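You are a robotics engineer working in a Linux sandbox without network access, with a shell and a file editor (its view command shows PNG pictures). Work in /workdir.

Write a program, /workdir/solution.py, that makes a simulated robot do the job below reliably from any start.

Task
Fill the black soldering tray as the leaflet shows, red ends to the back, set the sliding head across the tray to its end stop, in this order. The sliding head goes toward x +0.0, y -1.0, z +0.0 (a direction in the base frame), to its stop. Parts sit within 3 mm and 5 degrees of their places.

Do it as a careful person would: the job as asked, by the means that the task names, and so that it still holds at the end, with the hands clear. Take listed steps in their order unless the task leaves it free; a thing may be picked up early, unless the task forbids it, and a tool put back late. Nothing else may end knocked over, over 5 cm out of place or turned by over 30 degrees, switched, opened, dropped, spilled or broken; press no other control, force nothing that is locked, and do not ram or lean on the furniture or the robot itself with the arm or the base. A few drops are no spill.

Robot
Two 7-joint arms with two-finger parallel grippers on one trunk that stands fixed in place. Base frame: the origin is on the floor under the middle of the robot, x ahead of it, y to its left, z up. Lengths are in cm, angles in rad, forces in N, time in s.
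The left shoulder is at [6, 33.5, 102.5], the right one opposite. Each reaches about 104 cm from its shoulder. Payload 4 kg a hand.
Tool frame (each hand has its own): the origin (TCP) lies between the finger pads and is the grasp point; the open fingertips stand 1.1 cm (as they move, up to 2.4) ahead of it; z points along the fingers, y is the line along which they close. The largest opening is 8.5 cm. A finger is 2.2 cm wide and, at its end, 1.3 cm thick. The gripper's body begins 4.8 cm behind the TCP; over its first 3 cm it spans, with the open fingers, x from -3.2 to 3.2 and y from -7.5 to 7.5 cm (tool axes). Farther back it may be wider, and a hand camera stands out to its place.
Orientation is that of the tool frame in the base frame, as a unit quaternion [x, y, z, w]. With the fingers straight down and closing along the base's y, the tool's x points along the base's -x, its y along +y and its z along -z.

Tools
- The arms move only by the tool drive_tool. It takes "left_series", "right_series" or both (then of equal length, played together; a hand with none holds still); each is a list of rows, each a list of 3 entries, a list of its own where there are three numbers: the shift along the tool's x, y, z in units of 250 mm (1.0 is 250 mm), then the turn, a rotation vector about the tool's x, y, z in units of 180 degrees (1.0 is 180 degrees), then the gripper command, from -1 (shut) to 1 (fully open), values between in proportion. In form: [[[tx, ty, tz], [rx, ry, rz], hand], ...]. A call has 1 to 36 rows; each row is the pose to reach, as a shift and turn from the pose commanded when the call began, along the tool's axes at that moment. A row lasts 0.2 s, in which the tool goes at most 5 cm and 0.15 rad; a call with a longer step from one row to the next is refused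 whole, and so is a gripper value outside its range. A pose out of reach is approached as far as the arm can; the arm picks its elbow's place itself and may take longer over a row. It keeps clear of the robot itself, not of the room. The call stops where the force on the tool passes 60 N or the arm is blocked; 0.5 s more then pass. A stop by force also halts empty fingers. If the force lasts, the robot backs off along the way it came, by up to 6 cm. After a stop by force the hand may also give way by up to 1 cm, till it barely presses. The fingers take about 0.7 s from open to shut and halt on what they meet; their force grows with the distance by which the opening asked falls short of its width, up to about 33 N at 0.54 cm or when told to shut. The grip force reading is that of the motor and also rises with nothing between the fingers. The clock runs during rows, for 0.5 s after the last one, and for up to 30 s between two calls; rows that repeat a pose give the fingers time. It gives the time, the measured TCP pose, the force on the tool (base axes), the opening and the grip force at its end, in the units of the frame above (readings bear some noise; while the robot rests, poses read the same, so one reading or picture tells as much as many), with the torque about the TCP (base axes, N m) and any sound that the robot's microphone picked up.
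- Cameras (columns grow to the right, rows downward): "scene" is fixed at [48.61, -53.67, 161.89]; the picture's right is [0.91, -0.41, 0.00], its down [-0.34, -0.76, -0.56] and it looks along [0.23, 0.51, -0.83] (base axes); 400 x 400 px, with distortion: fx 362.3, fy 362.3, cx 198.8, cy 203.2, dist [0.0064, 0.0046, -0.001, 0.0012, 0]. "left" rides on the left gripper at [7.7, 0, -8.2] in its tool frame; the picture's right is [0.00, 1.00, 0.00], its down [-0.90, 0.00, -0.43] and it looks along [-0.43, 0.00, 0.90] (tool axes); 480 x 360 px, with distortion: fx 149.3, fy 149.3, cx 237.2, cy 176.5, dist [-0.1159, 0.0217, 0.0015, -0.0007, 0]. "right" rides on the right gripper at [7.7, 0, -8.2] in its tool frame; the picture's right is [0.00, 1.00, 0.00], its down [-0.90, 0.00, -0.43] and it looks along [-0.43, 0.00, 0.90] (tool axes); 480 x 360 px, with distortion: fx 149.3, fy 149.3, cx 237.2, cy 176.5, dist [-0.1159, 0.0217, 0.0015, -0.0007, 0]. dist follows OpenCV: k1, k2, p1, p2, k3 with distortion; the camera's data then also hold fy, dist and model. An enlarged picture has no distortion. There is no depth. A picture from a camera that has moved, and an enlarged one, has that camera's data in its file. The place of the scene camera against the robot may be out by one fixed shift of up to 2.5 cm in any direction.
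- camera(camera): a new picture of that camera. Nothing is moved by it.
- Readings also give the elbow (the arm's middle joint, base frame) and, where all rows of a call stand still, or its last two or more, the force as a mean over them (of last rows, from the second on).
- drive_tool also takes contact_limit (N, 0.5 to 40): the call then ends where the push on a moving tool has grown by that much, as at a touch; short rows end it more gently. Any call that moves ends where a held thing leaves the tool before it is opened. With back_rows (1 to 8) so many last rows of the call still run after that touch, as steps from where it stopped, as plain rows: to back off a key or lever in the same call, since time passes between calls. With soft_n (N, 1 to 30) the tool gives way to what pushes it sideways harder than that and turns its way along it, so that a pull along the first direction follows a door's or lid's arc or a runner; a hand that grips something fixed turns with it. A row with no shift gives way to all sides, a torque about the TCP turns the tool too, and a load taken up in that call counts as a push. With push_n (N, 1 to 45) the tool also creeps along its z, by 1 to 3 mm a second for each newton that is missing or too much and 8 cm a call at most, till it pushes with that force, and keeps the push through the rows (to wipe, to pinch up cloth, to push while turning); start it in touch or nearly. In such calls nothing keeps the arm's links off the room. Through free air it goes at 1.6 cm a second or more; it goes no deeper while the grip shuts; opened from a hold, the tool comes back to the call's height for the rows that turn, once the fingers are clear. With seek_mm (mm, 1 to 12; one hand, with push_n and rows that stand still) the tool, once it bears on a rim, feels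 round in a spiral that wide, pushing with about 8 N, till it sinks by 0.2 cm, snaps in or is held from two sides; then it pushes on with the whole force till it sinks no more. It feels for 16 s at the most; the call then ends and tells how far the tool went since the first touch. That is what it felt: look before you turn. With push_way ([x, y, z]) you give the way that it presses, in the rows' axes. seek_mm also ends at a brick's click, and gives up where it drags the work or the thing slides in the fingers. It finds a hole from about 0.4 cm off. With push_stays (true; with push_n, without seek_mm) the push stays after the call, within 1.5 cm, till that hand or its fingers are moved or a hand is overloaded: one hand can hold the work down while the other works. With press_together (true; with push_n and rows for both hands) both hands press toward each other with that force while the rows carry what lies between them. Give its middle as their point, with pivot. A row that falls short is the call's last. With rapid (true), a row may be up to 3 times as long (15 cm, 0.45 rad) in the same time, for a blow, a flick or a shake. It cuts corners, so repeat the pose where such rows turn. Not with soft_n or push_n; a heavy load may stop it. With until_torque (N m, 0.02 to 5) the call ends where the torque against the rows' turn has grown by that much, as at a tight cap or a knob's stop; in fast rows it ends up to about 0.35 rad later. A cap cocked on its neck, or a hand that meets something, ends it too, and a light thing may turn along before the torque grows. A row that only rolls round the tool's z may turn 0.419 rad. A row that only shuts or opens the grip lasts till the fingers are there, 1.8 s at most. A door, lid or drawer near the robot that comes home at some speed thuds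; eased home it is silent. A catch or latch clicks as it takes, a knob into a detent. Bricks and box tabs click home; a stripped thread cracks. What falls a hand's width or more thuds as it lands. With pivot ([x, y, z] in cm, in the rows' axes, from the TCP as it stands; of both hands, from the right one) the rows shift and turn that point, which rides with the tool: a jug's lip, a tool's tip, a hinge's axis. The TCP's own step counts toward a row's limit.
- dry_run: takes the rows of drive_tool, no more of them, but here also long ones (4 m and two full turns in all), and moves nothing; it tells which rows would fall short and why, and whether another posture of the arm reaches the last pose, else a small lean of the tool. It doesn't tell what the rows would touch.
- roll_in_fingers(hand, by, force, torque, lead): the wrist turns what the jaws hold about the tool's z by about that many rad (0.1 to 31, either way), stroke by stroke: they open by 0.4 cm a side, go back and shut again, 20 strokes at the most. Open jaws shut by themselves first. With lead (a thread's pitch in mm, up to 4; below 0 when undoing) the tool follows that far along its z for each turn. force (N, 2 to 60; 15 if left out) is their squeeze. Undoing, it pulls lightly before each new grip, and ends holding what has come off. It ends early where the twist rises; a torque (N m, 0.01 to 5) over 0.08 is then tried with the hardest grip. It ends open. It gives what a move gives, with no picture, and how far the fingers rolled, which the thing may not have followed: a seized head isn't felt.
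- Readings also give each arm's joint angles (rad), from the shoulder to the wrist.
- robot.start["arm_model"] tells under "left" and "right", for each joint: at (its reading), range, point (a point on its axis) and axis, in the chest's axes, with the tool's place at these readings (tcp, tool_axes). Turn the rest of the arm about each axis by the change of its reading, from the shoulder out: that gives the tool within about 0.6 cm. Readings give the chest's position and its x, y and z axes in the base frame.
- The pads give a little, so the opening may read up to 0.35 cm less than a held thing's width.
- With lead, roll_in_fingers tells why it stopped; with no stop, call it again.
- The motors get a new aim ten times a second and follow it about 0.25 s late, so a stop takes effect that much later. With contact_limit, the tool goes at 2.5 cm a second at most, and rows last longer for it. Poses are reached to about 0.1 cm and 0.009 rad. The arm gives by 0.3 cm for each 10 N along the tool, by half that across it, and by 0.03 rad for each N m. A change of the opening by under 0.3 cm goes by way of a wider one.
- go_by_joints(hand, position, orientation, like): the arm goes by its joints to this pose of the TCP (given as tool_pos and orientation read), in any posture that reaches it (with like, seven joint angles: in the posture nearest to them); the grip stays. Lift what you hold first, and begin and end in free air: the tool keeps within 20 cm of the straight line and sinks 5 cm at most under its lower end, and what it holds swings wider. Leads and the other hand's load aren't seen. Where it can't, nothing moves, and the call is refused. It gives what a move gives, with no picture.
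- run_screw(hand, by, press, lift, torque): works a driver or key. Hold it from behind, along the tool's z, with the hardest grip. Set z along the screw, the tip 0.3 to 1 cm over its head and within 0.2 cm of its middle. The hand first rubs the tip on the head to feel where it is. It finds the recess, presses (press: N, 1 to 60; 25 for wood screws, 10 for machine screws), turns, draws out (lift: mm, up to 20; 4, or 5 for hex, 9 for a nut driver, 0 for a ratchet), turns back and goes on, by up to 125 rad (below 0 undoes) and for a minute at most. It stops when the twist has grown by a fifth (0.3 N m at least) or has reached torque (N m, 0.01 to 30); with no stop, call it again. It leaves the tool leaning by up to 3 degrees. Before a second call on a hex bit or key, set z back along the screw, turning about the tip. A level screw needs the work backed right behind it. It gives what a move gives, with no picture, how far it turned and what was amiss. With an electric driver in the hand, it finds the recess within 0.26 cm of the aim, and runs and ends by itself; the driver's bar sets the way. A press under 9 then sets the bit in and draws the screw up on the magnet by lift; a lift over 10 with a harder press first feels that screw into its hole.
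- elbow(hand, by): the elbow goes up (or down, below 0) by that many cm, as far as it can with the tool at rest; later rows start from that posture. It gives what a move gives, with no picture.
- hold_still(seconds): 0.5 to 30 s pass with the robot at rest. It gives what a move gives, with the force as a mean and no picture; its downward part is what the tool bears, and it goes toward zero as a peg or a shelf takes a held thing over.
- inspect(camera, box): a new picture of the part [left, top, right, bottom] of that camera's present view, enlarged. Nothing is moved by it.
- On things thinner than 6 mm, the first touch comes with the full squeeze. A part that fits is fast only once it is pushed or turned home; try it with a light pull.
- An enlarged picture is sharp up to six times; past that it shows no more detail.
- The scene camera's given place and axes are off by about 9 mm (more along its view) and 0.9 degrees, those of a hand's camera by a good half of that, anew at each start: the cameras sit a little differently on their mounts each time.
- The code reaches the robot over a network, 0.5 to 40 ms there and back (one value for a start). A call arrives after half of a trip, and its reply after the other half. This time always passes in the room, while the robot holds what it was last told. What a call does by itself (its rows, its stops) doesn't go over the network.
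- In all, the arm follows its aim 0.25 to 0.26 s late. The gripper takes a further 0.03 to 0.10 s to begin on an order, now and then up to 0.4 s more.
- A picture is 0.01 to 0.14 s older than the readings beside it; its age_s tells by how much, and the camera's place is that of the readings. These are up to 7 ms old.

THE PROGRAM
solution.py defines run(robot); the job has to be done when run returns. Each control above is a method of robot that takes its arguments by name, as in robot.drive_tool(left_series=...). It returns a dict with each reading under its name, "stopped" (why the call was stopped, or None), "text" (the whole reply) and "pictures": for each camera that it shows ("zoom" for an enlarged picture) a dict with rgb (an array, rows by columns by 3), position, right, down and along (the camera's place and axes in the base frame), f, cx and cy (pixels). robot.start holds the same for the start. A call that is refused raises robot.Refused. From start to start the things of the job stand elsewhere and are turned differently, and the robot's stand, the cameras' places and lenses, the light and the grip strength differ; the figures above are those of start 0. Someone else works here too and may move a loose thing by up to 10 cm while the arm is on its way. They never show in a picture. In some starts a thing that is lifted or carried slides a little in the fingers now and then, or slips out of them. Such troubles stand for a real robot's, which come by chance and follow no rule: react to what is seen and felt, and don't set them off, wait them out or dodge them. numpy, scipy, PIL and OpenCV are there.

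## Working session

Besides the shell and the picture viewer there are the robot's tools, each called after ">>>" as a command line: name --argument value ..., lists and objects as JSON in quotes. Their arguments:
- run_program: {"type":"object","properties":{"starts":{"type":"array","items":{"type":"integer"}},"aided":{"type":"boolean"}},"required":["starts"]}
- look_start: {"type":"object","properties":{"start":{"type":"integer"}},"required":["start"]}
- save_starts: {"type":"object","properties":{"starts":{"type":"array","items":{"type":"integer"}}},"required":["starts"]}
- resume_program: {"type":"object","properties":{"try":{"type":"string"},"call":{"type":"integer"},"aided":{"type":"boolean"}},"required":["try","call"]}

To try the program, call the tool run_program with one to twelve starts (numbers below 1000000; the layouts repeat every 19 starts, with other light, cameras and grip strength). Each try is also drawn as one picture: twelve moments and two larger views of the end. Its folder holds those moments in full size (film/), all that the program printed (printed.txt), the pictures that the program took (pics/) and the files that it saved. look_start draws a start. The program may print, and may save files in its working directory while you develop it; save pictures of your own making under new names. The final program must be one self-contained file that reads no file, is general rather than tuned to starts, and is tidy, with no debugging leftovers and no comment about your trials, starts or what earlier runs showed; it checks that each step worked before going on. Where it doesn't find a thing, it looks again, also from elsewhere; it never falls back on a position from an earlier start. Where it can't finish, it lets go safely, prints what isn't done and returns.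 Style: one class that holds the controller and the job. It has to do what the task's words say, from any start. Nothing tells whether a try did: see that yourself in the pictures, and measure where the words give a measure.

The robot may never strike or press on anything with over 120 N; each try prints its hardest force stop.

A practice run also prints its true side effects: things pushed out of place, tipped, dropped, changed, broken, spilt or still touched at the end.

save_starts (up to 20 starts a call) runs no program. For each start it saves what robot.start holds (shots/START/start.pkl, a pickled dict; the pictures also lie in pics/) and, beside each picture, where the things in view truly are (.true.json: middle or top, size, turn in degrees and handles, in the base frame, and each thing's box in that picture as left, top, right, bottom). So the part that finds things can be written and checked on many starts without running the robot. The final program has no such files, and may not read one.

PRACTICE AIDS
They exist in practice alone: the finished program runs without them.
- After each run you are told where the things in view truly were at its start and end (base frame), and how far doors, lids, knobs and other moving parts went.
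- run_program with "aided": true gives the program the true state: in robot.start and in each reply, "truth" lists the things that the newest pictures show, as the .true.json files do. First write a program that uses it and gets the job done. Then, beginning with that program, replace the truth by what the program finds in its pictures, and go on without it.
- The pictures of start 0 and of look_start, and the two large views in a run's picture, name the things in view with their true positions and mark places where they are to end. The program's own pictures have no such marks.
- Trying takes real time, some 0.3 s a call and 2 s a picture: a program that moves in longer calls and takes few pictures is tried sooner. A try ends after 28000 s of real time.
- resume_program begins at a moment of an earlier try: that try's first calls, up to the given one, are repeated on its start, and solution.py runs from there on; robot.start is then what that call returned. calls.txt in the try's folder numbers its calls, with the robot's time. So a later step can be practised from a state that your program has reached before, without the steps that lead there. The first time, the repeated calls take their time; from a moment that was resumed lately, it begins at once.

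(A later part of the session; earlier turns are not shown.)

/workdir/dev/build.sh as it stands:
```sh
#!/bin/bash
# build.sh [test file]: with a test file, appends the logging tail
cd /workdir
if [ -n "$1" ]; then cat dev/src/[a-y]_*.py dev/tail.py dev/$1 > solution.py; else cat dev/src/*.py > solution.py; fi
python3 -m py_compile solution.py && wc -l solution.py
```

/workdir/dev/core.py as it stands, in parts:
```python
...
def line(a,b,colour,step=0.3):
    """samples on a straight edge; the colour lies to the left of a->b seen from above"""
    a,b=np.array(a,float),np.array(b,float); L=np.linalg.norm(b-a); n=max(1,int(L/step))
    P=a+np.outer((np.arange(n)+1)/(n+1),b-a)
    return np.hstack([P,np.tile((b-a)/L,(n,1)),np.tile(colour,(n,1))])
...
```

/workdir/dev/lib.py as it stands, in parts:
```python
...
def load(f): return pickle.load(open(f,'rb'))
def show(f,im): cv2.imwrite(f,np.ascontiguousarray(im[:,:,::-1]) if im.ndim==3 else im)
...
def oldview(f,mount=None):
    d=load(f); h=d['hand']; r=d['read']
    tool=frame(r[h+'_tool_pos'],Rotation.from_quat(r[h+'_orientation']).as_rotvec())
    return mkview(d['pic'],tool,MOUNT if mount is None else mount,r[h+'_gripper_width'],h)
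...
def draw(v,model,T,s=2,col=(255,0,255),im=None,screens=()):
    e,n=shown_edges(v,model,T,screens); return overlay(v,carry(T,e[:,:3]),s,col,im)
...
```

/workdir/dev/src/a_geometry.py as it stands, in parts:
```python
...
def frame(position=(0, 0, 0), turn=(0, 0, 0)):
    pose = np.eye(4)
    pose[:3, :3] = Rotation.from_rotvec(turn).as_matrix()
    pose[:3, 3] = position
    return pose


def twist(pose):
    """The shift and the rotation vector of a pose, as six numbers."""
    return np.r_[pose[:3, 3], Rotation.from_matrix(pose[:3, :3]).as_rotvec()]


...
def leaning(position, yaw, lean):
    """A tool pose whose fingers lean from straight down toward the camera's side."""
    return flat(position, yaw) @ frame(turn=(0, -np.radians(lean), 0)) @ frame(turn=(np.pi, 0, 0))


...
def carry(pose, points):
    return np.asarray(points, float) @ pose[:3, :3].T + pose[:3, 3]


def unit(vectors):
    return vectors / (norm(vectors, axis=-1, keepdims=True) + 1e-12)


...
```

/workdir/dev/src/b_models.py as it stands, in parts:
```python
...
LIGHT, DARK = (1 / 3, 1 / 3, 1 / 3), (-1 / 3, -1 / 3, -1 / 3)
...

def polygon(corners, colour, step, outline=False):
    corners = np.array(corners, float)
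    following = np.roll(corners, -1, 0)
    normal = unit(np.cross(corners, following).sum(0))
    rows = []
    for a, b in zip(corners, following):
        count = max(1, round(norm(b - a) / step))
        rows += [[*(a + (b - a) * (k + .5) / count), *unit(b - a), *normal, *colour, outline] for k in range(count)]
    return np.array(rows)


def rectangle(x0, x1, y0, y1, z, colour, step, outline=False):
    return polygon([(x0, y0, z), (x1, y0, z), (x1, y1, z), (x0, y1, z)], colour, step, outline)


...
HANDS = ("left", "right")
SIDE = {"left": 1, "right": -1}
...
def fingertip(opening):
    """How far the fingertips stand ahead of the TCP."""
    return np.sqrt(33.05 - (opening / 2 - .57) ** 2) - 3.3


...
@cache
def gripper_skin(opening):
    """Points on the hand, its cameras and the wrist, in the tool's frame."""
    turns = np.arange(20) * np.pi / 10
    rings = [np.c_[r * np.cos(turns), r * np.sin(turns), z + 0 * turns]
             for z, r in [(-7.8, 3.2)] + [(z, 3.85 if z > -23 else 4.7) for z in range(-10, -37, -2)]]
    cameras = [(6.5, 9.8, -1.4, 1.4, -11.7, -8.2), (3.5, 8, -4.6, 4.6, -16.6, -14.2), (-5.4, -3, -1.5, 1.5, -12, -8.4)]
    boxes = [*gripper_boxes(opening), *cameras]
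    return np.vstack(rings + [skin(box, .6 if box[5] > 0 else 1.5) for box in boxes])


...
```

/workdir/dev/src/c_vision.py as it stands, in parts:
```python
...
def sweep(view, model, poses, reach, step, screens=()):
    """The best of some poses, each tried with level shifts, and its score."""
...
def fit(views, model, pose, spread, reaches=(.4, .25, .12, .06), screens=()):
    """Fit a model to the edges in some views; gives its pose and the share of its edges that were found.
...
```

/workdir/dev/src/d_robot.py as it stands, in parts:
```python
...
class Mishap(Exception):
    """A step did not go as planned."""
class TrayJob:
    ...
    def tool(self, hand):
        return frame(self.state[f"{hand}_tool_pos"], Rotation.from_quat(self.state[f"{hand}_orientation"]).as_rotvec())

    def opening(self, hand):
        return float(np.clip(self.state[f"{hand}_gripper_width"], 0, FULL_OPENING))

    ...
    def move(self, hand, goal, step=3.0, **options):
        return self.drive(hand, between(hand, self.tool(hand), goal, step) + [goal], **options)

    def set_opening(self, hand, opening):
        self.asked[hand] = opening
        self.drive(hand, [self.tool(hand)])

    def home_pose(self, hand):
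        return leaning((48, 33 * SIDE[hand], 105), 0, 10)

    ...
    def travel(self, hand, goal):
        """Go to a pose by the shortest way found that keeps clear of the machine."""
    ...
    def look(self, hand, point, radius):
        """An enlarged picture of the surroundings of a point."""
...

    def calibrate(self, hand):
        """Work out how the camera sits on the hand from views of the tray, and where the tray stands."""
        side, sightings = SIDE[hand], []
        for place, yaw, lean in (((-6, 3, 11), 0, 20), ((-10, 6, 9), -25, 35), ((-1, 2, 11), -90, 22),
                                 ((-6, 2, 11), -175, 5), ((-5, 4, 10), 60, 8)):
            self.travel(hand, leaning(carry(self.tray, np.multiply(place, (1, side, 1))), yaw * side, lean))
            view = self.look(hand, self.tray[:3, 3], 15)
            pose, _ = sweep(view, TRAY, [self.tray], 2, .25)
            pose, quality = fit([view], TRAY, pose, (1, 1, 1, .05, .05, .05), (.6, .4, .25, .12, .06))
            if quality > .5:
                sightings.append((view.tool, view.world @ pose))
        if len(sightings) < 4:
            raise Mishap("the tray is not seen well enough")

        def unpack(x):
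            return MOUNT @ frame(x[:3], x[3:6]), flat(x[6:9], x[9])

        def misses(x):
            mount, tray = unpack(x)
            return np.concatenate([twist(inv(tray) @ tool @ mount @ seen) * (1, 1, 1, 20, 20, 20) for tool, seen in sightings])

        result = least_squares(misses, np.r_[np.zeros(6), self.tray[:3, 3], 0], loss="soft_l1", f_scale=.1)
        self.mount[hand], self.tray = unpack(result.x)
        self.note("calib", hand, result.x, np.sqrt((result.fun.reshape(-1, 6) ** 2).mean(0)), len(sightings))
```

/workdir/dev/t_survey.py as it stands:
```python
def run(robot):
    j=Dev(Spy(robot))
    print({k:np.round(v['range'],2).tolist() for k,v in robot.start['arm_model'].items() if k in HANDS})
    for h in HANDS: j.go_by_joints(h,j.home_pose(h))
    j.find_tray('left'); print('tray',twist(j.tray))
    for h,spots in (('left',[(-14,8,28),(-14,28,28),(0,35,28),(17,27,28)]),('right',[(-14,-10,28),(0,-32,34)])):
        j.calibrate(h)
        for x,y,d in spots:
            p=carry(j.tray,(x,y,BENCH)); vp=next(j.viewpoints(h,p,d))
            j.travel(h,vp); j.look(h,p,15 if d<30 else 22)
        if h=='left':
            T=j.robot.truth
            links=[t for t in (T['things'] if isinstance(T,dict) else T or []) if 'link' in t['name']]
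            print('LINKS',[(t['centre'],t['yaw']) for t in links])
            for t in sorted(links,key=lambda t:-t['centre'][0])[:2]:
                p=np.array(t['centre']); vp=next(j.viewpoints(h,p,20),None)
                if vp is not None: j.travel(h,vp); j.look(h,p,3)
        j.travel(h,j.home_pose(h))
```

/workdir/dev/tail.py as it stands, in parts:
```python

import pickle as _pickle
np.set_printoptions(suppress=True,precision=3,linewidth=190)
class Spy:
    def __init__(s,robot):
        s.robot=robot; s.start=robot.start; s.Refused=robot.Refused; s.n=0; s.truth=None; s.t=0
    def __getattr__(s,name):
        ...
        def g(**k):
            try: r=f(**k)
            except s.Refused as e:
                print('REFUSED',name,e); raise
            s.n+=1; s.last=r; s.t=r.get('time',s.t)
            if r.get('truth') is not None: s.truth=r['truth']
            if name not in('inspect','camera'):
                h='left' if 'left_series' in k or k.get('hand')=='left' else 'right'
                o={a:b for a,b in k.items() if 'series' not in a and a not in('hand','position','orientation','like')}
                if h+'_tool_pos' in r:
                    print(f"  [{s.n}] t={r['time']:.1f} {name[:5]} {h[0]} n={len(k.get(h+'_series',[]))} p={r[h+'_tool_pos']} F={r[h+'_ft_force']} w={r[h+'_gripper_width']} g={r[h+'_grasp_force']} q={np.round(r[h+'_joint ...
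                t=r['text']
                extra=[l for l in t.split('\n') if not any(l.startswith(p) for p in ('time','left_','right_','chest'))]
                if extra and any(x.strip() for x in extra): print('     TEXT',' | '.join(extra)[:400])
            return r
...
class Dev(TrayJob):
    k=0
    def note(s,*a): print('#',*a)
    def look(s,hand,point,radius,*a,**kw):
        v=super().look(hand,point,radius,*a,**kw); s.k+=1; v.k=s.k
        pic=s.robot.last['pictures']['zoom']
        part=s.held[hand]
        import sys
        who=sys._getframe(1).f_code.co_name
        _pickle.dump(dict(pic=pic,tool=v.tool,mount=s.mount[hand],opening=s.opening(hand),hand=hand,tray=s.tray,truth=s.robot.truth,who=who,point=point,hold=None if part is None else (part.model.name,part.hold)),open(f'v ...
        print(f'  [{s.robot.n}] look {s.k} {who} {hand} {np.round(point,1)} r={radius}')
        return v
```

View /tmp/a.png

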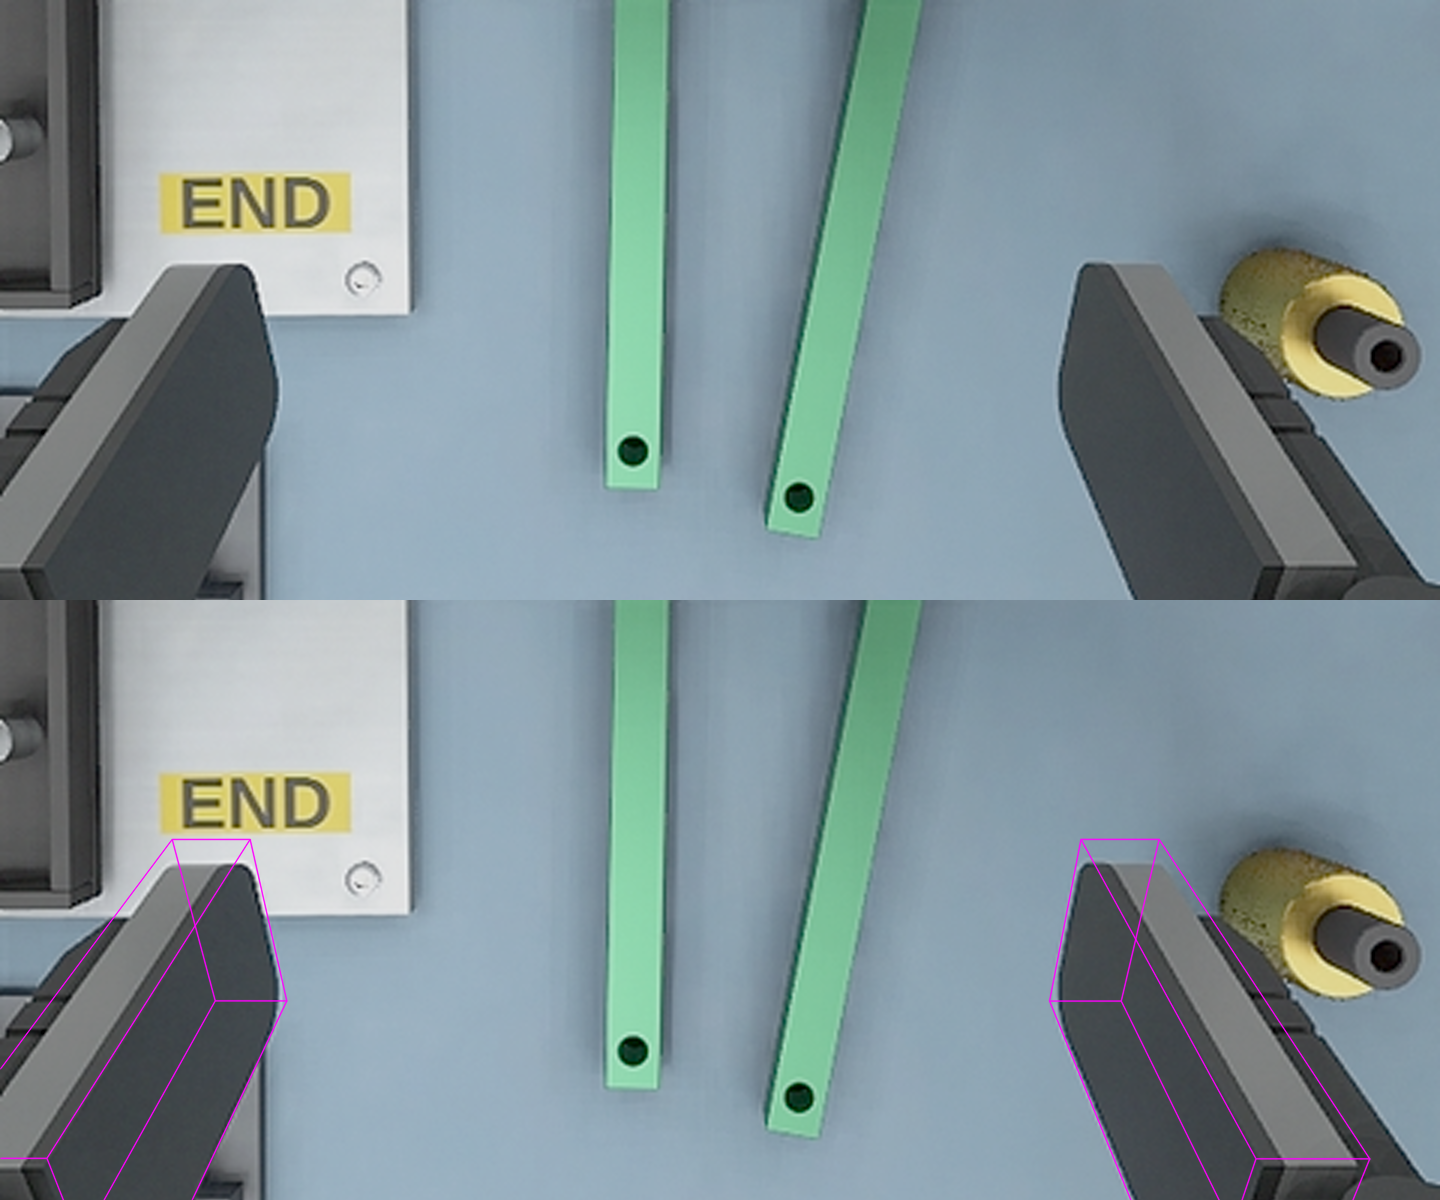

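View /tmp/b.png

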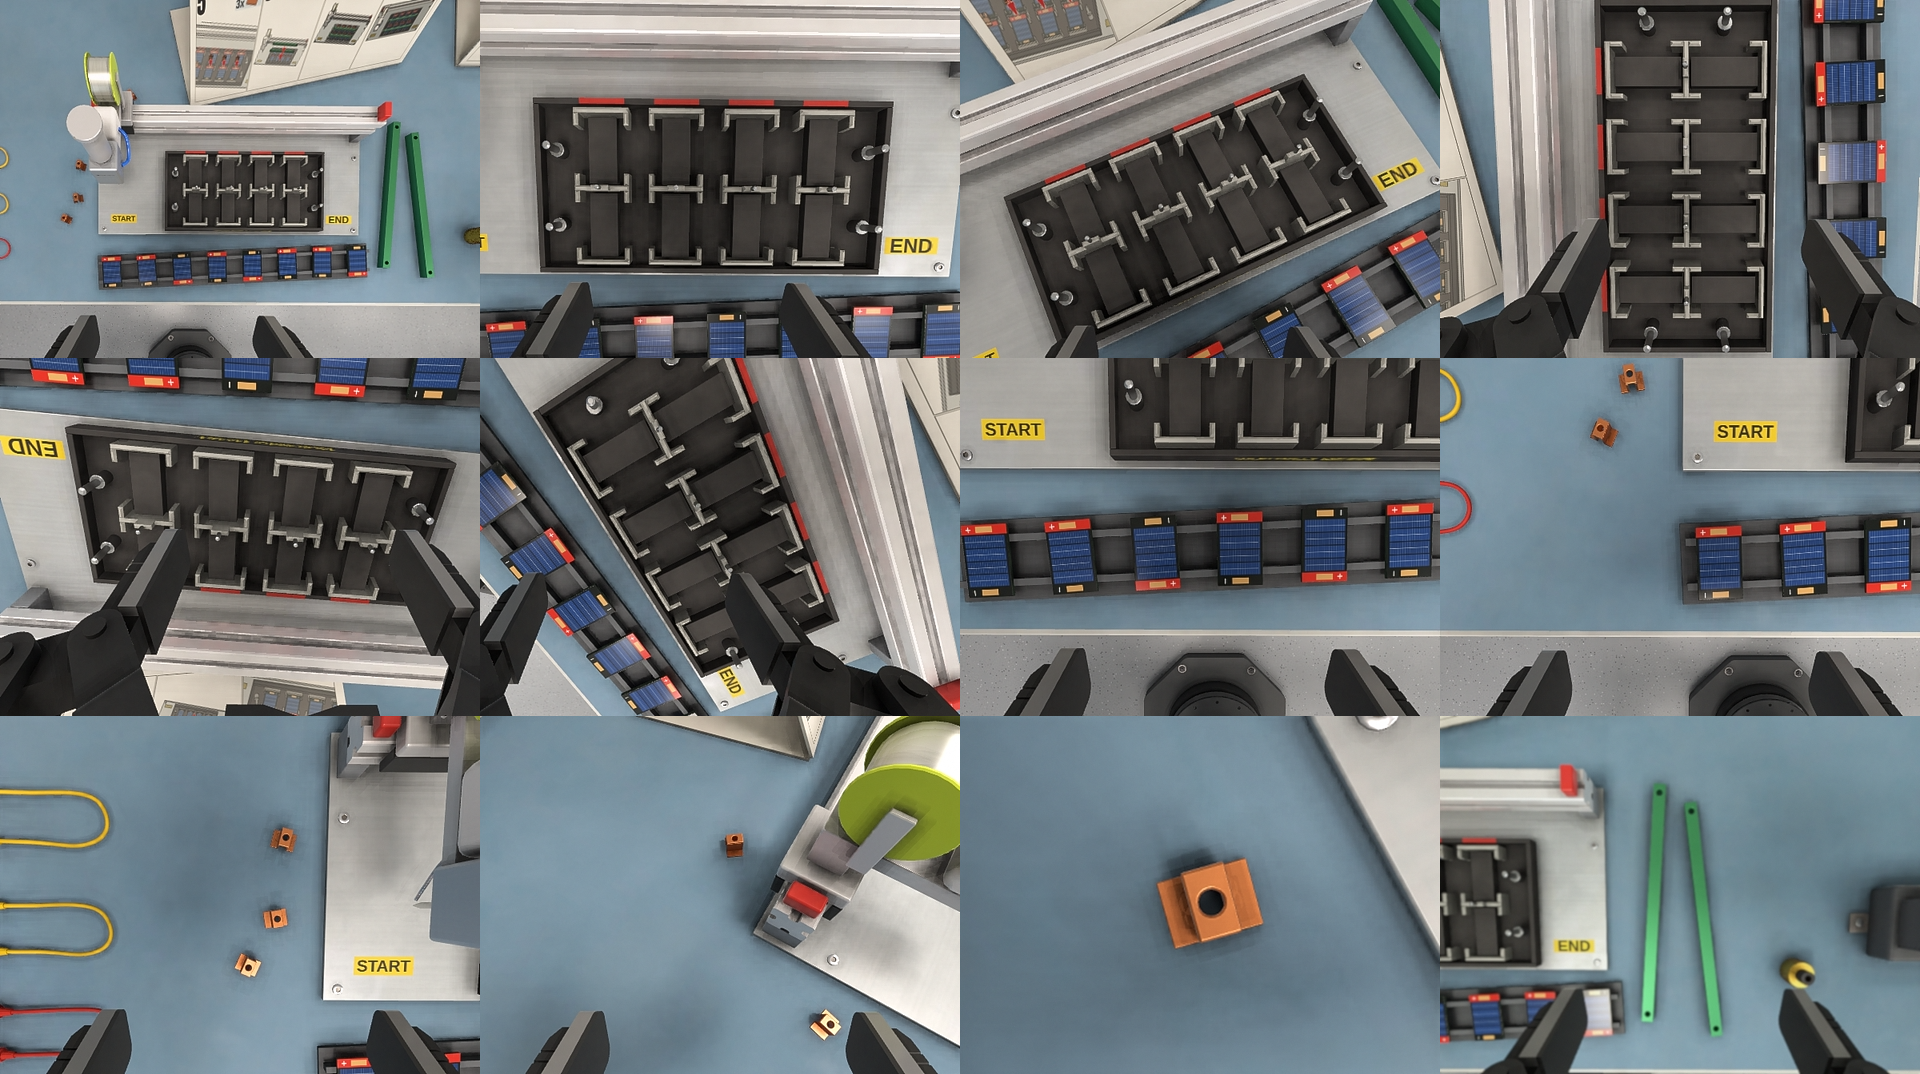

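```bash
cd /workdir/dev/src; python3 - <<'E'
s=open('b_models.py').read()
i=s.index('def polygon'); j=s.index('def rectangle')
s=s[:i]+'''def segment(a, b, normal, colour, step, outline=False):
    a, b = np.array(a, float), np.array(b, float)
    count = max(1, round(norm(b - a) / step))
    return np.array([[*(a + (b - a) * (k + .5) / count), *unit(b - a), *normal, *colour, outline] for k in range(count)])


def polygon(corners, colour, step, outline=False):
    following = np.roll(corners, -1, 0)
    normal = unit(np.cross(corners, following).sum(0))
    return np.vstack([segment(a, b, normal, colour, step, outline) for a, b in zip(corners, following)])


'''+s[j:]
s=s.replace('''@cache
def gripper_skin''','''def pads_model(opening):
    """The outlines of the finger pads as the hand's camera sees them, about the point between the fingertips."""
    edges = []
    for side in (1, -1):
        inner, outer = side * opening / 2, side * (opening / 2 + .65)
        lines = [((.65, inner, 0), (-.65, inner, 0)), ((-1.1, inner, -.5), (-1.1, inner, -3)),
                 ((1.02, outer - side * .1, -.17), (1.02, inner + side * .1, -.17)), ((1.1, outer, -1.1), (1.1, outer, -.5))]
        edges += [segment(*line[::side], (.7, 0, -.7), DARK, .08) for line in lines]
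    return Record(edges=np.vstack(edges), boxes=np.zeros((0, 6)))


@cache
def gripper_skin''')
open('b_models.py','w').write(s)
s=open('d_robot.py').read()
s=s.replace('''    def calibrate(self, hand):
        """Work out how the camera sits on the hand from views of the tray, and where the tray stands."""
        side, sightings = SIDE[hand], []
''','''    def find_fingertips(self, hand):
        """The point between the open fingertips in the camera's frame, seen against the bench."""
        for x, y in ((-2, 38), (-8, 44), (2, 30)):
            self.travel(hand, leaning(carry(self.tray, (x, y * SIDE[hand], 24)), 0, 28))
            model, tips = pads_model(self.opening(hand)), self.tool(hand) @ frame((0, 0, fingertip(self.opening(hand))))
            view = self.look(hand, carry(tips, (0, 0, -.7)), 5)
            view.screens = []
            tips, _ = sweep(view, model, [tips @ frame((0, 0, z)) for z in np.arange(-1, 1.1, .25)], 1, .1)
            tips, quality = fit([view], model, tips, (1, 1, 1, .003, .003, .01), (.25, .12, .06))
            self.note("pads", quality, twist(inv(view.tool) @ tips))
            if quality > .7:
                return (view.world @ tips)[:3, 3]
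        raise Mishap("the camera does not show the fingers")

    def calibrate(self, hand):
        """Work out how the camera sits on the hand, and where the tray stands, from views of fingers and tray."""
        side, sightings = SIDE[hand], []
        tips = self.find_fingertips(hand)
''')
s=s.replace('''        self.note("calib", hand, result.x, np.sqrt((result.fun.reshape(-1, 6) ** 2).mean(0)), len(sightings))
''','''        self.note("calib", hand, result.x, np.sqrt((result.fun.reshape(-1, 6) ** 2).mean(0)), len(sightings), carry(self.mount[hand], tips))
''')
open('d_robot.py','w').write(s)
s=open('../tail.py').read()
s=s.replace("import pickle as _pickle\n","import pickle as _pickle\n_log=open('log.txt','w',buffering=1)\ndef log(*a): print(*a,file=_log)\n")
s=s.replace('print(f"  [','log(f"  [').replace("print('     TEXT'","log('     TEXT'").replace("print(f'  [","log(f'  [").replace("def note(s,*a): print('#',*a)","def note(s,*a): log('#',*a)").replace("print('REFUSED'","log('REFUSED'")
s=s.replace("for p in ('time','left_','right_','chest'))","for p in ('time','left_','right_','chest','left joints allow','right joints allow'))")
open('../tail.py','w').write(s)
E
cd /workdir; cat > /tmp/t.py <<'E'
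exec(open('/workdir/dev/lib.py').read())
M=load('dev/mounts1.pkl')
v=oldview('runs/006_start1/fing0_z.pkl'); v.screens=[]
model=pads_model(v.opening); tips=v.tool@frame((0,0,fingertip(v.opening)))
tips,sc=sweep(v,model,[tips @ frame((0, 0, z)) for z in np.arange(-1, 1.1, .25)],1,.1); print(twist(inv(v.tool)@tips),sc)
tips,q=fit([v],model,tips,(1,1,1,.003,.003,.01),(.25,.12,.06)); print(twist(inv(v.tool)@tips),q, carry(M['right'],(v.world@tips)[:3,3]))
show('/tmp/a.png',draw(v,model,tips,s=3)[:600])
E
python3 /tmp/t.py
python3 - <<'E'
s=open('/workdir/dev/t_survey.py').read()
s=s.replace("    print({k:np.round(v['range'],2).tolist() for k,v in robot.start['arm_model'].items() if k in HANDS})\n","")
s=s.replace("print(","log(").replace("j.robot.truth\n","j.robot.truth\n")
s=s.replace("        j.travel(h,j.home_pose(h))\n","""        j.travel(h,leaning((53,41*SIDE[h],82),0,0)); j.set_opening(h,0)
        j.move(h,leaning((53,41*SIDE[h],77.3),0,0))
        j.move(h,leaning((53,41*SIDE[h],76.0),0,0),step=.06,contact_limit=3)
        r=j.robot.hold_still(seconds=1); j.state=r
        log('TOUCH',h,r[h+'_tool_pos'],r[h+'_ft_force'],twist(j.tool(h)),j.opening(h))
        j.move(h,leaning((53,41*SIDE[h],84),0,0)); j.set_opening(h,8.5)
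        j.travel(h,j.home_pose(h))
""")
open('/workdir/dev/t_survey.py','w').write(s)
E
dev/build.sh t_survey.py
```

```text
[ 0.18  -0.301  0.692  0.     0.    -0.   ] 0.80814964
[ 0.199 -0.303  0.612  0.     0.    -0.003] 0.7786885245901639 [-0.002  0.005  1.023]
603 solution.py
```

View /tmp/a.png

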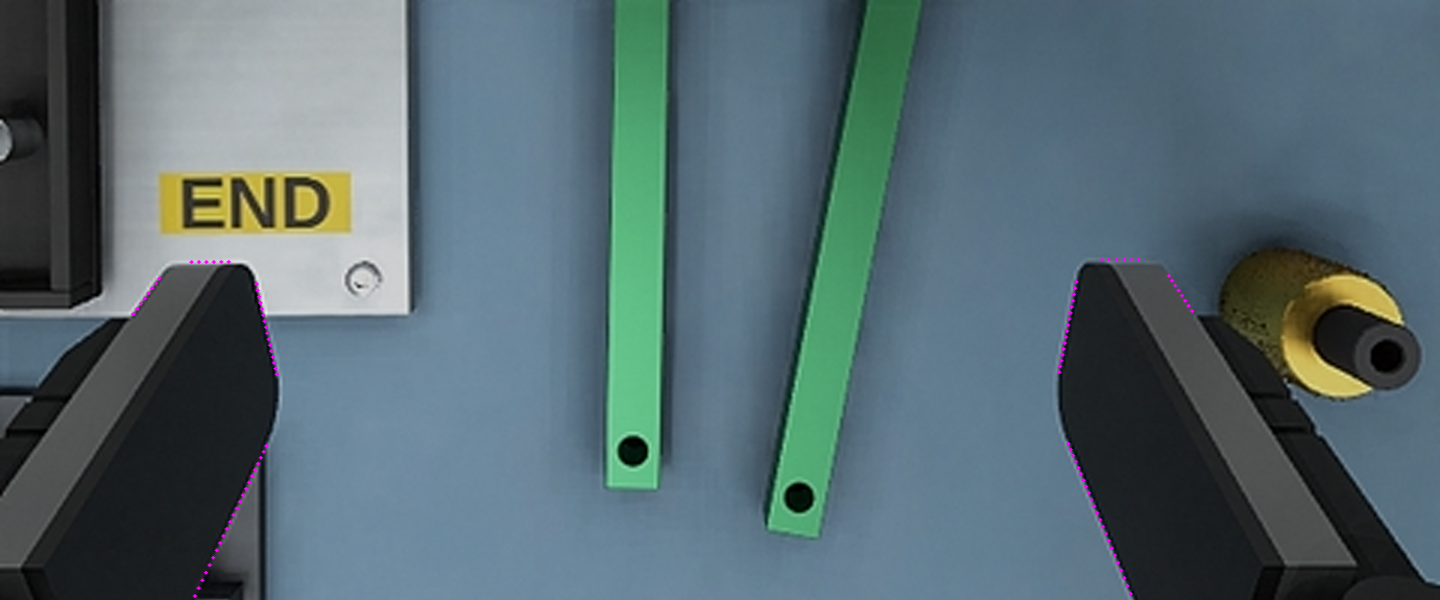

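```bash
cd /workdir; sed -i 's/if quality > .7:/if quality > .55:/' dev/src/d_robot.py; dev/build.sh t_survey.py
```

```text
603 solution.py
```

>>> run_program --starts '[2,6,11,15,16,17]' --aided true

```text
start 2: the program ran to its end; ended at 132 s after 58 calls; force stops 0; side effects: none; picture: runs/008_start2/film.png
truly, at the start (base frame, cm): red-ended solar panel middle [57.7, 30.0, 75.5], turned 177.0 degrees; red-ended solar panel middle [57.3, 23.3, 75.5], turned 179.0 degrees; red-ended solar panel middle [56.9, 16.6, 75.5], turned -2.0 degrees; red-ended solar panel middle [56.6, 9.9, 75.5], turned 176.0 degrees; red-ended solar panel middle [56.2, 3.2, 75.5], turned -4.0 degrees; red-ended solar panel middle [55.8, -3.5, 75.5], turned 177.0 degrees; red-ended solar panel middle [55.4, -10.2, 75.5], turned 175.0 degrees; red-ended solar panel middle [55.0, -16.8, 75.5], turned -3.0 degrees; copper link middle [66.0, 29.7, 74.7], turned 7.0 degrees; copper link middle [73.4, 36.1, 74.7], turned 27.0 degrees; copper link middle [89.3, 23.2, 74.7], turned -11.0 degrees; copper link middle [93.0, 19.5, 74.7], turned -8.0 degrees; hold-down bar middle [71.8, -29.1, 74.6], turned 5.0 degrees; hold-down bar middle [64.3, -37.8, 74.6], turned -4.0 degrees; sliding head middle [76.1, 21.0, 85.6], slid to 0.0 (shut 0.0, open 41.0); long panel board middle [56.4, 6.6, 74.7], turned -93.0 degrees
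truly, at the end (base frame, cm): red-ended solar panel middle [57.7, 30.0, 75.5], turned 177.0 degrees; red-ended solar panel middle [57.3, 23.3, 75.5], turned 179.0 degrees; red-ended solar panel middle [56.9, 16.6, 75.5], turned -2.0 degrees; red-ended solar panel middle [56.6, 9.9, 75.5], turned 176.0 degrees; red-ended solar panel middle [56.2, 3.2, 75.5], turned -4.0 degrees; red-ended solar panel middle [55.8, -3.5, 75.5], turned 177.0 degrees; red-ended solar panel middle [55.4, -10.2, 75.5], turned 175.0 degrees; red-ended solar panel middle [55.0, -16.8, 75.5], turned -3.0 degrees; copper link middle [66.0, 29.7, 74.7], turned 7.0 degrees; copper link middle [89.3, 23.2, 74.7], turned -11.0 degrees; copper link middle [93.0, 19.5, 74.7], turned -8.0 degrees; hold-down bar middle [71.8, -29.1, 74.6], turned 5.0 degrees; hold-down bar middle [64.3, -37.8, 74.6], turned -4.0 degrees; sliding head middle [76.1, 21.0, 85.6], slid to 0.0 (shut 0.0, open 41.0); red test lead middle [59.5, 47.8, 74.3]; new brush middle [62.5, -48.0, 76.3], turned -90.0 degrees
truly, parts that move: sliding head slides from 0 (shut) to 410 (open) mm: 0 at the start, 0 to 0 on the way, 0 at the end

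start 6: the program ran to its end; ended at 135 s after 62 calls; force stops 0; side effects: none; picture: runs/008_start6/film.png
truly, at the start (base frame, cm): red-ended solar panel middle [55.1, 23.9, 75.5], turned 179.0 degrees; red-ended solar panel middle [55.0, 17.2, 75.5], turned -179.0 degrees; red-ended solar panel middle [54.9, 10.5, 75.5], turned 0.0 degrees; red-ended solar panel middle [54.8, 3.8, 75.5], turned 178.0 degrees; red-ended solar panel middle [54.7, -2.9, 75.5], turned -2.0 degrees; red-ended solar panel middle [54.6, -9.6, 75.5], turned 179.0 degrees; red-ended solar panel middle [54.5, -16.3, 75.5], turned 177.0 degrees; red-ended solar panel middle [54.5, -23.0, 75.5], turned -1.0 degrees; copper link middle [61.0, 28.5, 74.7], turned 9.0 degrees; copper link middle [67.6, 34.0, 74.7], turned 6.0 degrees; copper link middle [71.9, 36.0, 74.7], turned 1.0 degrees; hold-down bar middle [73.8, -29.8, 74.6], turned 1.0 degrees; hold-down bar middle [67.7, -39.2, 74.6], turned -3.0 degrees; sliding head middle [76.1, 21.0, 85.6], slid to 0.0 (shut 0.0, open 41.0); long panel board middle [54.8, 0.4, 74.7], turned -91.0 degrees; red test lead middle [59.5, 47.8, 74.3]
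truly, at the end (base frame, cm): red-ended solar panel middle [55.1, 23.9, 75.5], turned 179.0 degrees; red-ended solar panel middle [55.0, 17.2, 75.5], turned -179.0 degrees; red-ended solar panel middle [54.9, 10.5, 75.5], turned 0.0 degrees; red-ended solar panel middle [54.8, 3.8, 75.5], turned 178.0 degrees; red-ended solar panel middle [54.7, -2.9, 75.5], turned -2.0 degrees; red-ended solar panel middle [54.6, -9.6, 75.5], turned 179.0 degrees; red-ended solar panel middle [54.5, -16.3, 75.5], turned 177.0 degrees; red-ended solar panel middle [54.5, -23.0, 75.5], turned -1.0 degrees; copper link middle [61.0, 28.5, 74.7], turned 9.0 degrees; copper link middle [67.6, 34.0, 74.7], turned 6.0 degrees; copper link middle [71.9, 36.0, 74.7], turned 1.0 degrees; hold-down bar middle [73.8, -29.8, 74.6], turned 1.0 degrees; hold-down bar middle [67.7, -39.2, 74.6], turned -3.0 degrees; sliding head middle [76.1, 21.0, 85.6], slid to 0.0 (shut 0.0, open 41.0); new brush middle [62.5, -48.0, 76.3], turned -90.0 degrees; red test lead middle [59.5, 47.8, 74.3]
truly, parts that move: sliding head slides from 0 (shut) to 410 (open) mm: 0 at the start, 0 to 0 on the way, 0 at the end

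start 11: the program crashed; ended at 112 s after 48 calls; force stops 0; side effects: none; picture: runs/008_start11/film.png
truly, at the start (base frame, cm): red-ended solar panel middle [56.6, 31.5, 75.5], turned -180.0 degrees; red-ended solar panel middle [56.6, 24.8, 75.5], turned -178.0 degrees; red-ended solar panel middle [56.7, 18.1, 75.5], turned 1.0 degrees; red-ended solar panel middle [56.7, 11.4, 75.5], turned 179.0 degrees; red-ended solar panel middle [56.8, 4.7, 75.5], turned -1.0 degrees; red-ended solar panel middle [56.8, -2.0, 75.5], turned -180.0 degrees; red-ended solar panel middle [56.9, -8.7, 75.5], turned 178.0 degrees; red-ended solar panel middle [57.0, -15.4, 75.5], turned 0.0 degrees; copper link middle [93.8, 24.6, 74.7], turned 18.0 degrees; hold-down bar middle [69.8, -29.3, 74.6], turned -9.0 degrees; hold-down bar middle [68.9, -36.3, 74.6], turned -5.0 degrees; sliding head middle [76.1, 21.0, 85.6], slid to 0.0 (shut 0.0, open 41.0); red test lead middle [59.5, 47.8, 74.3]; red plug middle [57.6, 55.2, 74.6], turned 0.0 degrees; red plug middle [61.4, 55.2, 74.6], turned 0.0 degrees; yellow test lead middle [68.5, 47.8, 74.3]
truly, at the end (base frame, cm): red-ended solar panel middle [56.6, 31.5, 75.5], turned -180.0 degrees; red-ended solar panel middle [56.6, 24.8, 75.5], turned -178.0 degrees; red-ended solar panel middle [56.7, 18.1, 75.5], turned 1.0 degrees; red-ended solar panel middle [56.7, 11.4, 75.5], turned 179.0 degrees; red-ended solar panel middle [56.8, 4.7, 75.5], turned -1.0 degrees; red-ended solar panel middle [56.8, -2.0, 75.5], turned -180.0 degrees; red-ended solar panel middle [56.9, -8.7, 75.5], turned 178.0 degrees; red-ended solar panel middle [57.0, -15.4, 75.5], turned 0.0 degrees; copper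 link middle [93.8, 24.6, 74.7], turned 18.0 degrees; hold-down bar middle [69.8, -29.3, 74.6], turned -9.0 degrees; hold-down bar middle [68.9, -36.3, 74.6], turned -5.0 degrees; sliding head middle [76.1, 21.0, 85.6], slid to 0.0 (shut 0.0, open 41.0); long panel board middle [56.8, 8.0, 74.7], turned -90.0 degrees; red test lead middle [59.5, 47.8, 74.3]; leaflet middle [102.8, -15.0, 87.3], turned -78.0 degrees; red plug middle [57.6, 55.2, 74.6], turned 0.0 degrees
truly, parts that move: sliding head slides from 0 (shut) to 410 (open) mm: 0 at the start, 0 to 0 on the way, 0 at the end
Traceback (most recent call last):
  File "solution.py", line 586, in run
    j.calibrate(h)
    ~~~~~~~~~~~^^^
  File "solution.py", line 530, in calibrate
    raise Mishap("the tray is not seen well enough")
<run_path>.Mishap: the tray is not seen well enough

start 15: the program crashed; ended at 113 s after 48 calls; force stops 0; side effects: none; picture: runs/008_start15/film.png
truly, at the start (base frame, cm): red-ended solar panel middle [53.5, 28.2, 75.5], turned -179.0 degrees; red-ended solar panel middle [53.6, 21.5, 75.5], turned -177.0 degrees; red-ended solar panel middle [53.7, 14.8, 75.5], turned 2.0 degrees; red-ended solar panel middle [53.8, 8.1, 75.5], turned 180.0 degrees; red-ended solar panel middle [53.8, 1.4, 75.5], turned 0.0 degrees; red-ended solar panel middle [53.9, -5.3, 75.5], turned -179.0 degrees; red-ended solar panel middle [54.0, -12.0, 75.5], turned 179.0 degrees; red-ended solar panel middle [54.1, -18.7, 75.5], turned 1.0 degrees; copper link middle [65.4, 29.5, 74.7], turned 23.0 degrees; copper link middle [60.7, 32.1, 74.7], turned 20.0 degrees; copper link middle [92.9, 22.7, 74.7], turned -21.0 degrees; hold-down bar middle [72.5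, -29.7, 74.6], turned 8.0 degrees; hold-down bar middle [77.1, -39.9, 74.6], turned 11.0 degrees; sliding head middle [76.1, 21.0, 85.6], slid to 0.0 (shut 0.0, open 41.0); long panel board middle [53.8, 4.7, 74.7], turned -89.0 degrees; red test lead middle [59.5, 47.8, 74.3]
truly, at the end (base frame, cm): red-ended solar panel middle [53.5, 28.2, 75.5], turned -179.0 degrees; red-ended solar panel middle [53.6, 21.5, 75.5], turned -177.0 degrees; red-ended solar panel middle [53.7, 14.8, 75.5], turned 2.0 degrees; red-ended solar panel middle [53.8, 8.1, 75.5], turned 180.0 degrees; red-ended solar panel middle [53.8, 1.4, 75.5], turned 0.0 degrees; red-ended solar panel middle [53.9, -5.3, 75.5], turned -179.0 degrees; red-ended solar panel middle [54.0, -12.0, 75.5], turned 179.0 degrees; red-ended solar panel middle [54.1, -18.7, 75.5], turned 1.0 degrees; copper link middle [60.7, 32.1, 74.7], turned 20.0 degrees; copper link middle [92.9, 22.7, 74.7], turned -21.0 degrees; hold-down bar middle [72.5, -29.7, 74.6], turned 8.0 degrees; hold-down bar middle [77.1, -39.9, 74.6], turned 11.0 degrees; sliding head middle [76.1, 21.0, 85.6], slid to 0.0 (shut 0.0, open 41.0); long panel board middle [53.8, 4.7, 74.7], turned -89.0 degrees; red test lead middle [59.5, 47.8, 74.3]; leaflet middle [102.2, -6.1, 87.3], turned -82.0 degrees
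truly, parts that move: sliding head slides from 0 (shut) to 410 (open) mm: 0 at the start, 0 to 0 on the way, 0 at the end
Traceback (most recent call last):
  File "solution.py", line 586, in run
    j.calibrate(h)
    ~~~~~~~~~~~^^^
  File "solution.py", line 530, in calibrate
    raise Mishap("the tray is not seen well enough")
<run_path>.Mishap: the tray is not seen well enough

start 16: the program crashed; ended at 31 s after 14 calls; force stops 0; side effects: none; picture: runs/008_start16/film.png
truly, at the start (base frame, cm): red-ended solar panel middle [53.6, 23.9, 75.5], turned -180.0 degrees; red-ended solar panel middle [53.7, 17.2, 75.5], turned -178.0 degrees; red-ended solar panel middle [53.7, 10.5, 75.5], turned 1.0 degrees; red-ended solar panel middle [53.7, 3.8, 75.5], turned 179.0 degrees; red-ended solar panel middle [53.7, -2.9, 75.5], turned -1.0 degrees; red-ended solar panel middle [53.8, -9.6, 75.5], turned -180.0 degrees; red-ended solar panel middle [53.8, -16.3, 75.5], turned 178.0 degrees; red-ended solar panel middle [53.8, -23.0, 75.5], turned 0.0 degrees; copper link middle [61.3, 32.8, 74.7], turned -33.0 degrees; copper link middle [86.6, 24.9, 74.7], turned 1.0 degrees; copper link middle [90.5, 23.1, 74.7], turned -10.0 degrees; hold-down bar middle [68.4, -31.6, 74.6], turned 1.0 degrees; hold-down bar middle [69.2, -39.9, 74.6], turned -9.0 degrees; sliding head middle [76.1, 21.0, 85.6], slid to 0.0 (shut 0.0, open 41.0); long panel board middle [53.7, 0.4, 74.7], turned -90.0 degrees; red test lead middle [59.5, 47.8, 74.3]
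truly, at the end (base frame, cm): red-ended solar panel middle [53.6, 23.9, 75.5], turned -180.0 degrees; red-ended solar panel middle [53.7, 17.2, 75.5], turned -178.0 degrees; red-ended solar panel middle [53.7, 10.5, 75.5], turned 1.0 degrees; red-ended solar panel middle [53.7, 3.8, 75.5], turned 179.0 degrees; red-ended solar panel middle [53.7, -2.9, 75.5], turned -1.0 degrees; red-ended solar panel middle [53.8, -9.6, 75.5], turned -180.0 degrees; red-ended solar panel middle [53.8, -16.3, 75.5], turned 178.0 degrees; red-ended solar panel middle [53.8, -23.0, 75.5], turned 0.0 degrees; copper link middle [61.3, 32.8, 74.7], turned -33.0 degrees; copper link middle [69.5, 35.7, 74.7], turned 19.0 degrees; copper link middle [86.6, 24.9, 74.7], turned 1.0 degrees; copper link middle [90.5, 23.1, 74.7], turned -10.0 degrees; hold-down bar middle [68.4, -31.6, 74.6], turned 1.0 degrees; hold-down bar middle [69.2, -39.9, 74.6], turned -9.0 degrees; sliding head middle [76.1, 21.0, 85.6], slid to 0.0 (shut 0.0, open 41.0); yellow test lead middle [77.5, 47.8, 74.3]
truly, parts that move: sliding head slides from 0 (shut) to 410 (open) mm: 0 at the start, 0 to 0 on the way, 0 at the end
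Traceback (most recent call last):
  File "solution.py", line 586, in run
    j.calibrate(h)
    ~~~~~~~~~~~^^^
  File "solution.py", line 520, in calibrate
    tips = self.find_fingertips(hand)
  File "solution.py", line 515, in find_fingertips
    raise Mishap("the camera does not show the fingers")
<run_path>.Mishap: the camera does not show the fingers

start 17: the program ran to its end; ended at 135 s after 62 calls; force stops 0; side effects: none; picture: runs/008_start17/film.png
truly, at the start (base frame, cm): red-ended solar panel middle [56.6, 25.3, 75.5], turned 180.0 degrees; red-ended solar panel middle [56.6, 18.6, 75.5], turned -178.0 degrees; red-ended solar panel middle [56.5, 11.9, 75.5], turned 1.0 degrees; red-ended solar panel middle [56.5, 5.2, 75.5], turned 179.0 degrees; red-ended solar panel middle [56.4, -1.5, 75.5], turned -1.0 degrees; red-ended solar panel middle [56.4, -8.2, 75.5], turned 180.0 degrees; red-ended solar panel middle [56.3, -14.9, 75.5], turned 178.0 degrees; red-ended solar panel middle [56.3, -21.6, 75.5], turned 0.0 degrees; copper link middle [73.4, 37.7, 74.7], turned -5.0 degrees; copper link middle [70.7, 32.8, 74.7], turned 20.0 degrees; copper link middle [67.3, 29.3, 74.7], turned 1.0 degrees; hold-down bar middle [68.8, -28.8, 74.6], turned -3.0 degrees; hold-down bar middle [78.5, -39.4, 74.6], turned 20.0 degrees; sliding head middle [76.1, 21.0, 85.6], slid to 0.0 (shut 0.0, open 41.0); long panel board middle [56.4, 1.9, 74.7], turned -90.0 degrees
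truly, at the end (base frame, cm): red-ended solar panel middle [56.6, 25.3, 75.5], turned 180.0 degrees; red-ended solar panel middle [56.6, 18.6, 75.5], turned -178.0 degrees; red-ended solar panel middle [56.5, 11.9, 75.5], turned 1.0 degrees; red-ended solar panel middle [56.5, 5.2, 75.5], turned 179.0 degrees; red-ended solar panel middle [56.4, -1.5, 75.5], turned -1.0 degrees; red-ended solar panel middle [56.4, -8.2, 75.5], turned 180.0 degrees; red-ended solar panel middle [56.3, -14.9, 75.5], turned 178.0 degrees; red-ended solar panel middle [56.3, -21.6, 75.5], turned 0.0 degrees; copper link middle [70.7, 32.8, 74.7], turned 20.0 degrees; copper link middle [67.3, 29.3, 74.7], turned 1.0 degrees; copper link middle [88.1, 25.1, 74.7], turned 2.0 degrees; hold-down bar middle [68.8, -28.8, 74.6], turned -3.0 degrees; hold-down bar middle [78.5, -39.4, 74.6], turned 20.0 degrees; sliding head middle [76.1, 21.0, 85.6], slid to 0.0 (shut 0.0, open 41.0); red test lead middle [59.5, 47.8, 74.3]; new brush middle [62.5, -48.0, 76.3], turned -90.0 degrees
truly, parts that move: sliding head slides from 0 (shut) to 410 (open) mm: 0 at the start, 0 to 0 on the way, 0 at the end
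```

```bash
cd /workdir; grep -h -E "^#|TOUCH|LINKS|TEXT|REFUSED|^tray" runs/00[89]_*/log.txt runs/01*/log.txt | cut -c1-260
```

```text
tray [70.404 -2.052 75.534  0.012  0.012 -0.001]
# pads 0.7377049180327869 [-0.485  0.236  1.633  0.001 -0.    -0.003]
# calib left [-0.324 -0.227 -0.519  0.004  0.008  0.002 70.556 -2.063 76.175 -0.133] [0.019 0.025 0.063 0.024 0.051 0.011] 5 [-0.012  0.011  1.297]
LINKS [([77.4, 31.8, 74.7], 13.0), ([93.8, 24.6, 74.7], 18.0)]
     TEXT stopped in row 15 (left hand): the force on the tool changed by as much as was asked; the commanded pose now lies on the row's line, as far along as the tool got
TOUCH left [53.02, 40.99, 76.37] [0.8, 0.3, -0.5] [53.02  40.99  76.37   3.138  0.    -0.003] 0.0
# pads 0.7704918032786885 [ 0.347 -0.581  0.386  0.002 -0.    -0.007]
tray [70.471 -1.593 76.075  0.005 -0.003  0.004]
# pads 0.7950819672131147 [-0.421 -0.422  1.457 -0.    -0.     0.003]
# calib left [ 0.483 -0.294 -0.289 -0.007 -0.005 -0.001 70.572 -1.999 76.207  0.067] [0.064 0.029 0.062 0.026 0.037 0.034] 5 [-0.096  0.01   1.265]
LINKS [([65.4, 29.5, 74.7], 23.0), ([60.7, 32.1, 74.7], 20.0), ([92.9, 22.7, 74.7], -21.0)]
     TEXT stopped in row 19 (left hand): the force on the tool changed by as much as was asked; the commanded pose now lies on the row's line, as far along as the tool got
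TOUCH left [52.96, 41.08, 76.44] [0.0, 0.5, -0.6] [52.96  41.08  76.44   3.14  -0.006 -0.003] 0.0
# pads 0.8032786885245902 [-0.03  -0.289  0.639 -0.001 -0.     0.003]
tray [71.07  -2.434 77.391  0.     0.015  0.   ]
# pads 0.47540983606557374 [0.33  0.052 0.424 0.    0.    0.005]
# pads 0.47540983606557374 [ 0.459  0.14   0.231 -0.001  0.     0.011]
# pads 0.48360655737704916 [0.329 0.036 0.469 0.001 0.    0.   ]
tray [69.966 -2.502 77.441 -0.002  0.016 -0.01 ]
# pads 0.7704918032786885 [-0.024  0.092  0.041 -0.002 -0.     0.013]
# calib left [-0.012 -0.424  0.874  0.003 -0.005 -0.001 70.478 -2.093 76.426 -0.503] [0.025 0.047 0.092 0.036 0.079 0.016] 5 [0.01  0.03  1.039]
LINKS [([73.4, 37.7, 74.7], -5.0), ([70.7, 32.8, 74.7], 20.0), ([67.3, 29.3, 74.7], 1.0), ([88.1, 25.1, 74.7], 2.0)]
     TEXT stopped in row 18 (left hand): the force on the tool changed by as much as was asked; the commanded pose now lies on the row's line, as far along as the tool got
TOUCH left [52.99, 41.0, 76.39] [-1.2, -0.1, -0.1] [52.99  41.    76.39   3.14   0.003  0.   ] 0.0
# pads 0.8032786885245902 [ 0.218  0.124  0.8   -0.001 -0.     0.003]
# calib right [-0.084  0.09   0.269  0.001 -0.003 -0.    70.506 -1.993 76.499 -0.15 ] [0.035 0.085 0.052 0.047 0.069 0.033] 5 [0.031 0.007 1.013]
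     TEXT stopped in row 16 (right hand): the force on the tool changed by as much as was asked; the commanded pose now lies on the row's line, as far along as the tool got
TOUCH right [53.02, -40.83, 76.52] [0.4, 1.1, -0.5] [ 53.02  -40.83   76.52    3.14    0.003  -0.003] 0.0
tray [71.057 -1.794 76.63   0.004  0.006  0.006]
# pads 0.8442622950819673 [-0.095 -0.086  1.107  0.001  0.    -0.008]
# calib left [ 0.189 -0.147 -0.215 -0.014 -0.001  0.01  70.421 -2.075 76.637 -0.152] [0.036 0.035 0.056 0.053 0.069 0.008] 5 [0.003 0.056 0.868]
LINKS [([66.0, 29.7, 74.7], 7.0), ([73.4, 36.1, 74.7], 27.0), ([89.3, 23.2, 74.7], -11.0), ([93.0, 19.5, 74.7], -8.0)]
     TEXT stopped in row 20 (left hand): the force on the tool changed by as much as was asked; the commanded pose now lies on the row's line, as far along as the tool got
TOUCH left [53.06, 40.94, 76.34] [0.6, -0.2, 1.2] [53.06  40.94  76.34   3.142 -0.003  0.   ] 0.0
# pads 0.7540983606557377 [-0.368  0.17   1.574 -0.001  0.     0.003]
# calib right [-0.066 -0.032 -1.002  0.004 -0.005 -0.001 70.455 -2.017 76.785  0.014] [0.038 0.008 0.067 0.063 0.179 0.048] 4 [0.134 0.041 0.718]
     TEXT stopped in row 15 (right hand): the force on the tool changed by as much as was asked; the commanded pose now lies on the row's line, as far along as the tool got
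TOUCH right [53.23, -40.97, 76.4] [-0.7, -0.2, 1.0] [ 53.23  -40.97   76.4    -3.142  -0.003   0.003] 0.02
tray [70.072 -1.931 76.316  0.009  0.017 -0.005]
# pads 0.8442622950819673 [-0.109 -0.02   0.979 -0.001 -0.001  0.005]
# calib left [ 0.051 -0.001 -0.354  0.007  0.002 -0.003 70.424 -2.016 76.76  -0.2  ] [0.023 0.042 0.056 0.048 0.064 0.015] 5 [0.112 0.062 0.717]
LINKS [([61.0, 28.5, 74.7], 9.0), ([67.6, 34.0, 74.7], 6.0), ([71.9, 36.0, 74.7], 1.0)]
     TEXT stopped in row 17 (left hand): the force on the tool changed by as much as was asked; the commanded pose now lies on the row's line, as far along as the tool got
TOUCH left [53.21, 40.76, 76.36] [0.3, 0.7, -0.4] [53.21  40.76  76.36   3.14  -0.006 -0.003] 0.0
# pads 0.7377049180327869 [ 0.011 -0.008  1.247 -0.001 -0.     0.002]
# calib right [ 0.156  0.08  -0.001  0.002 -0.009  0.003 70.545 -1.975 76.318 -0.204] [0.03  0.038 0.091 0.024 0.053 0.011] 5 [-0.039  0.036  1.229]
     TEXT stopped in row 18 (right hand): the force on the tool changed by as much as was asked; the commanded pose now lies on the row's line, as far along as the tool got
TOUCH right [53.08, -41.12, 76.29] [0.4, -0.2, -0.3] [ 53.08  -41.12   76.29   -3.138  -0.     -0.   ] 0.0grep: runs/01*/log.txt: No such file or directory
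```

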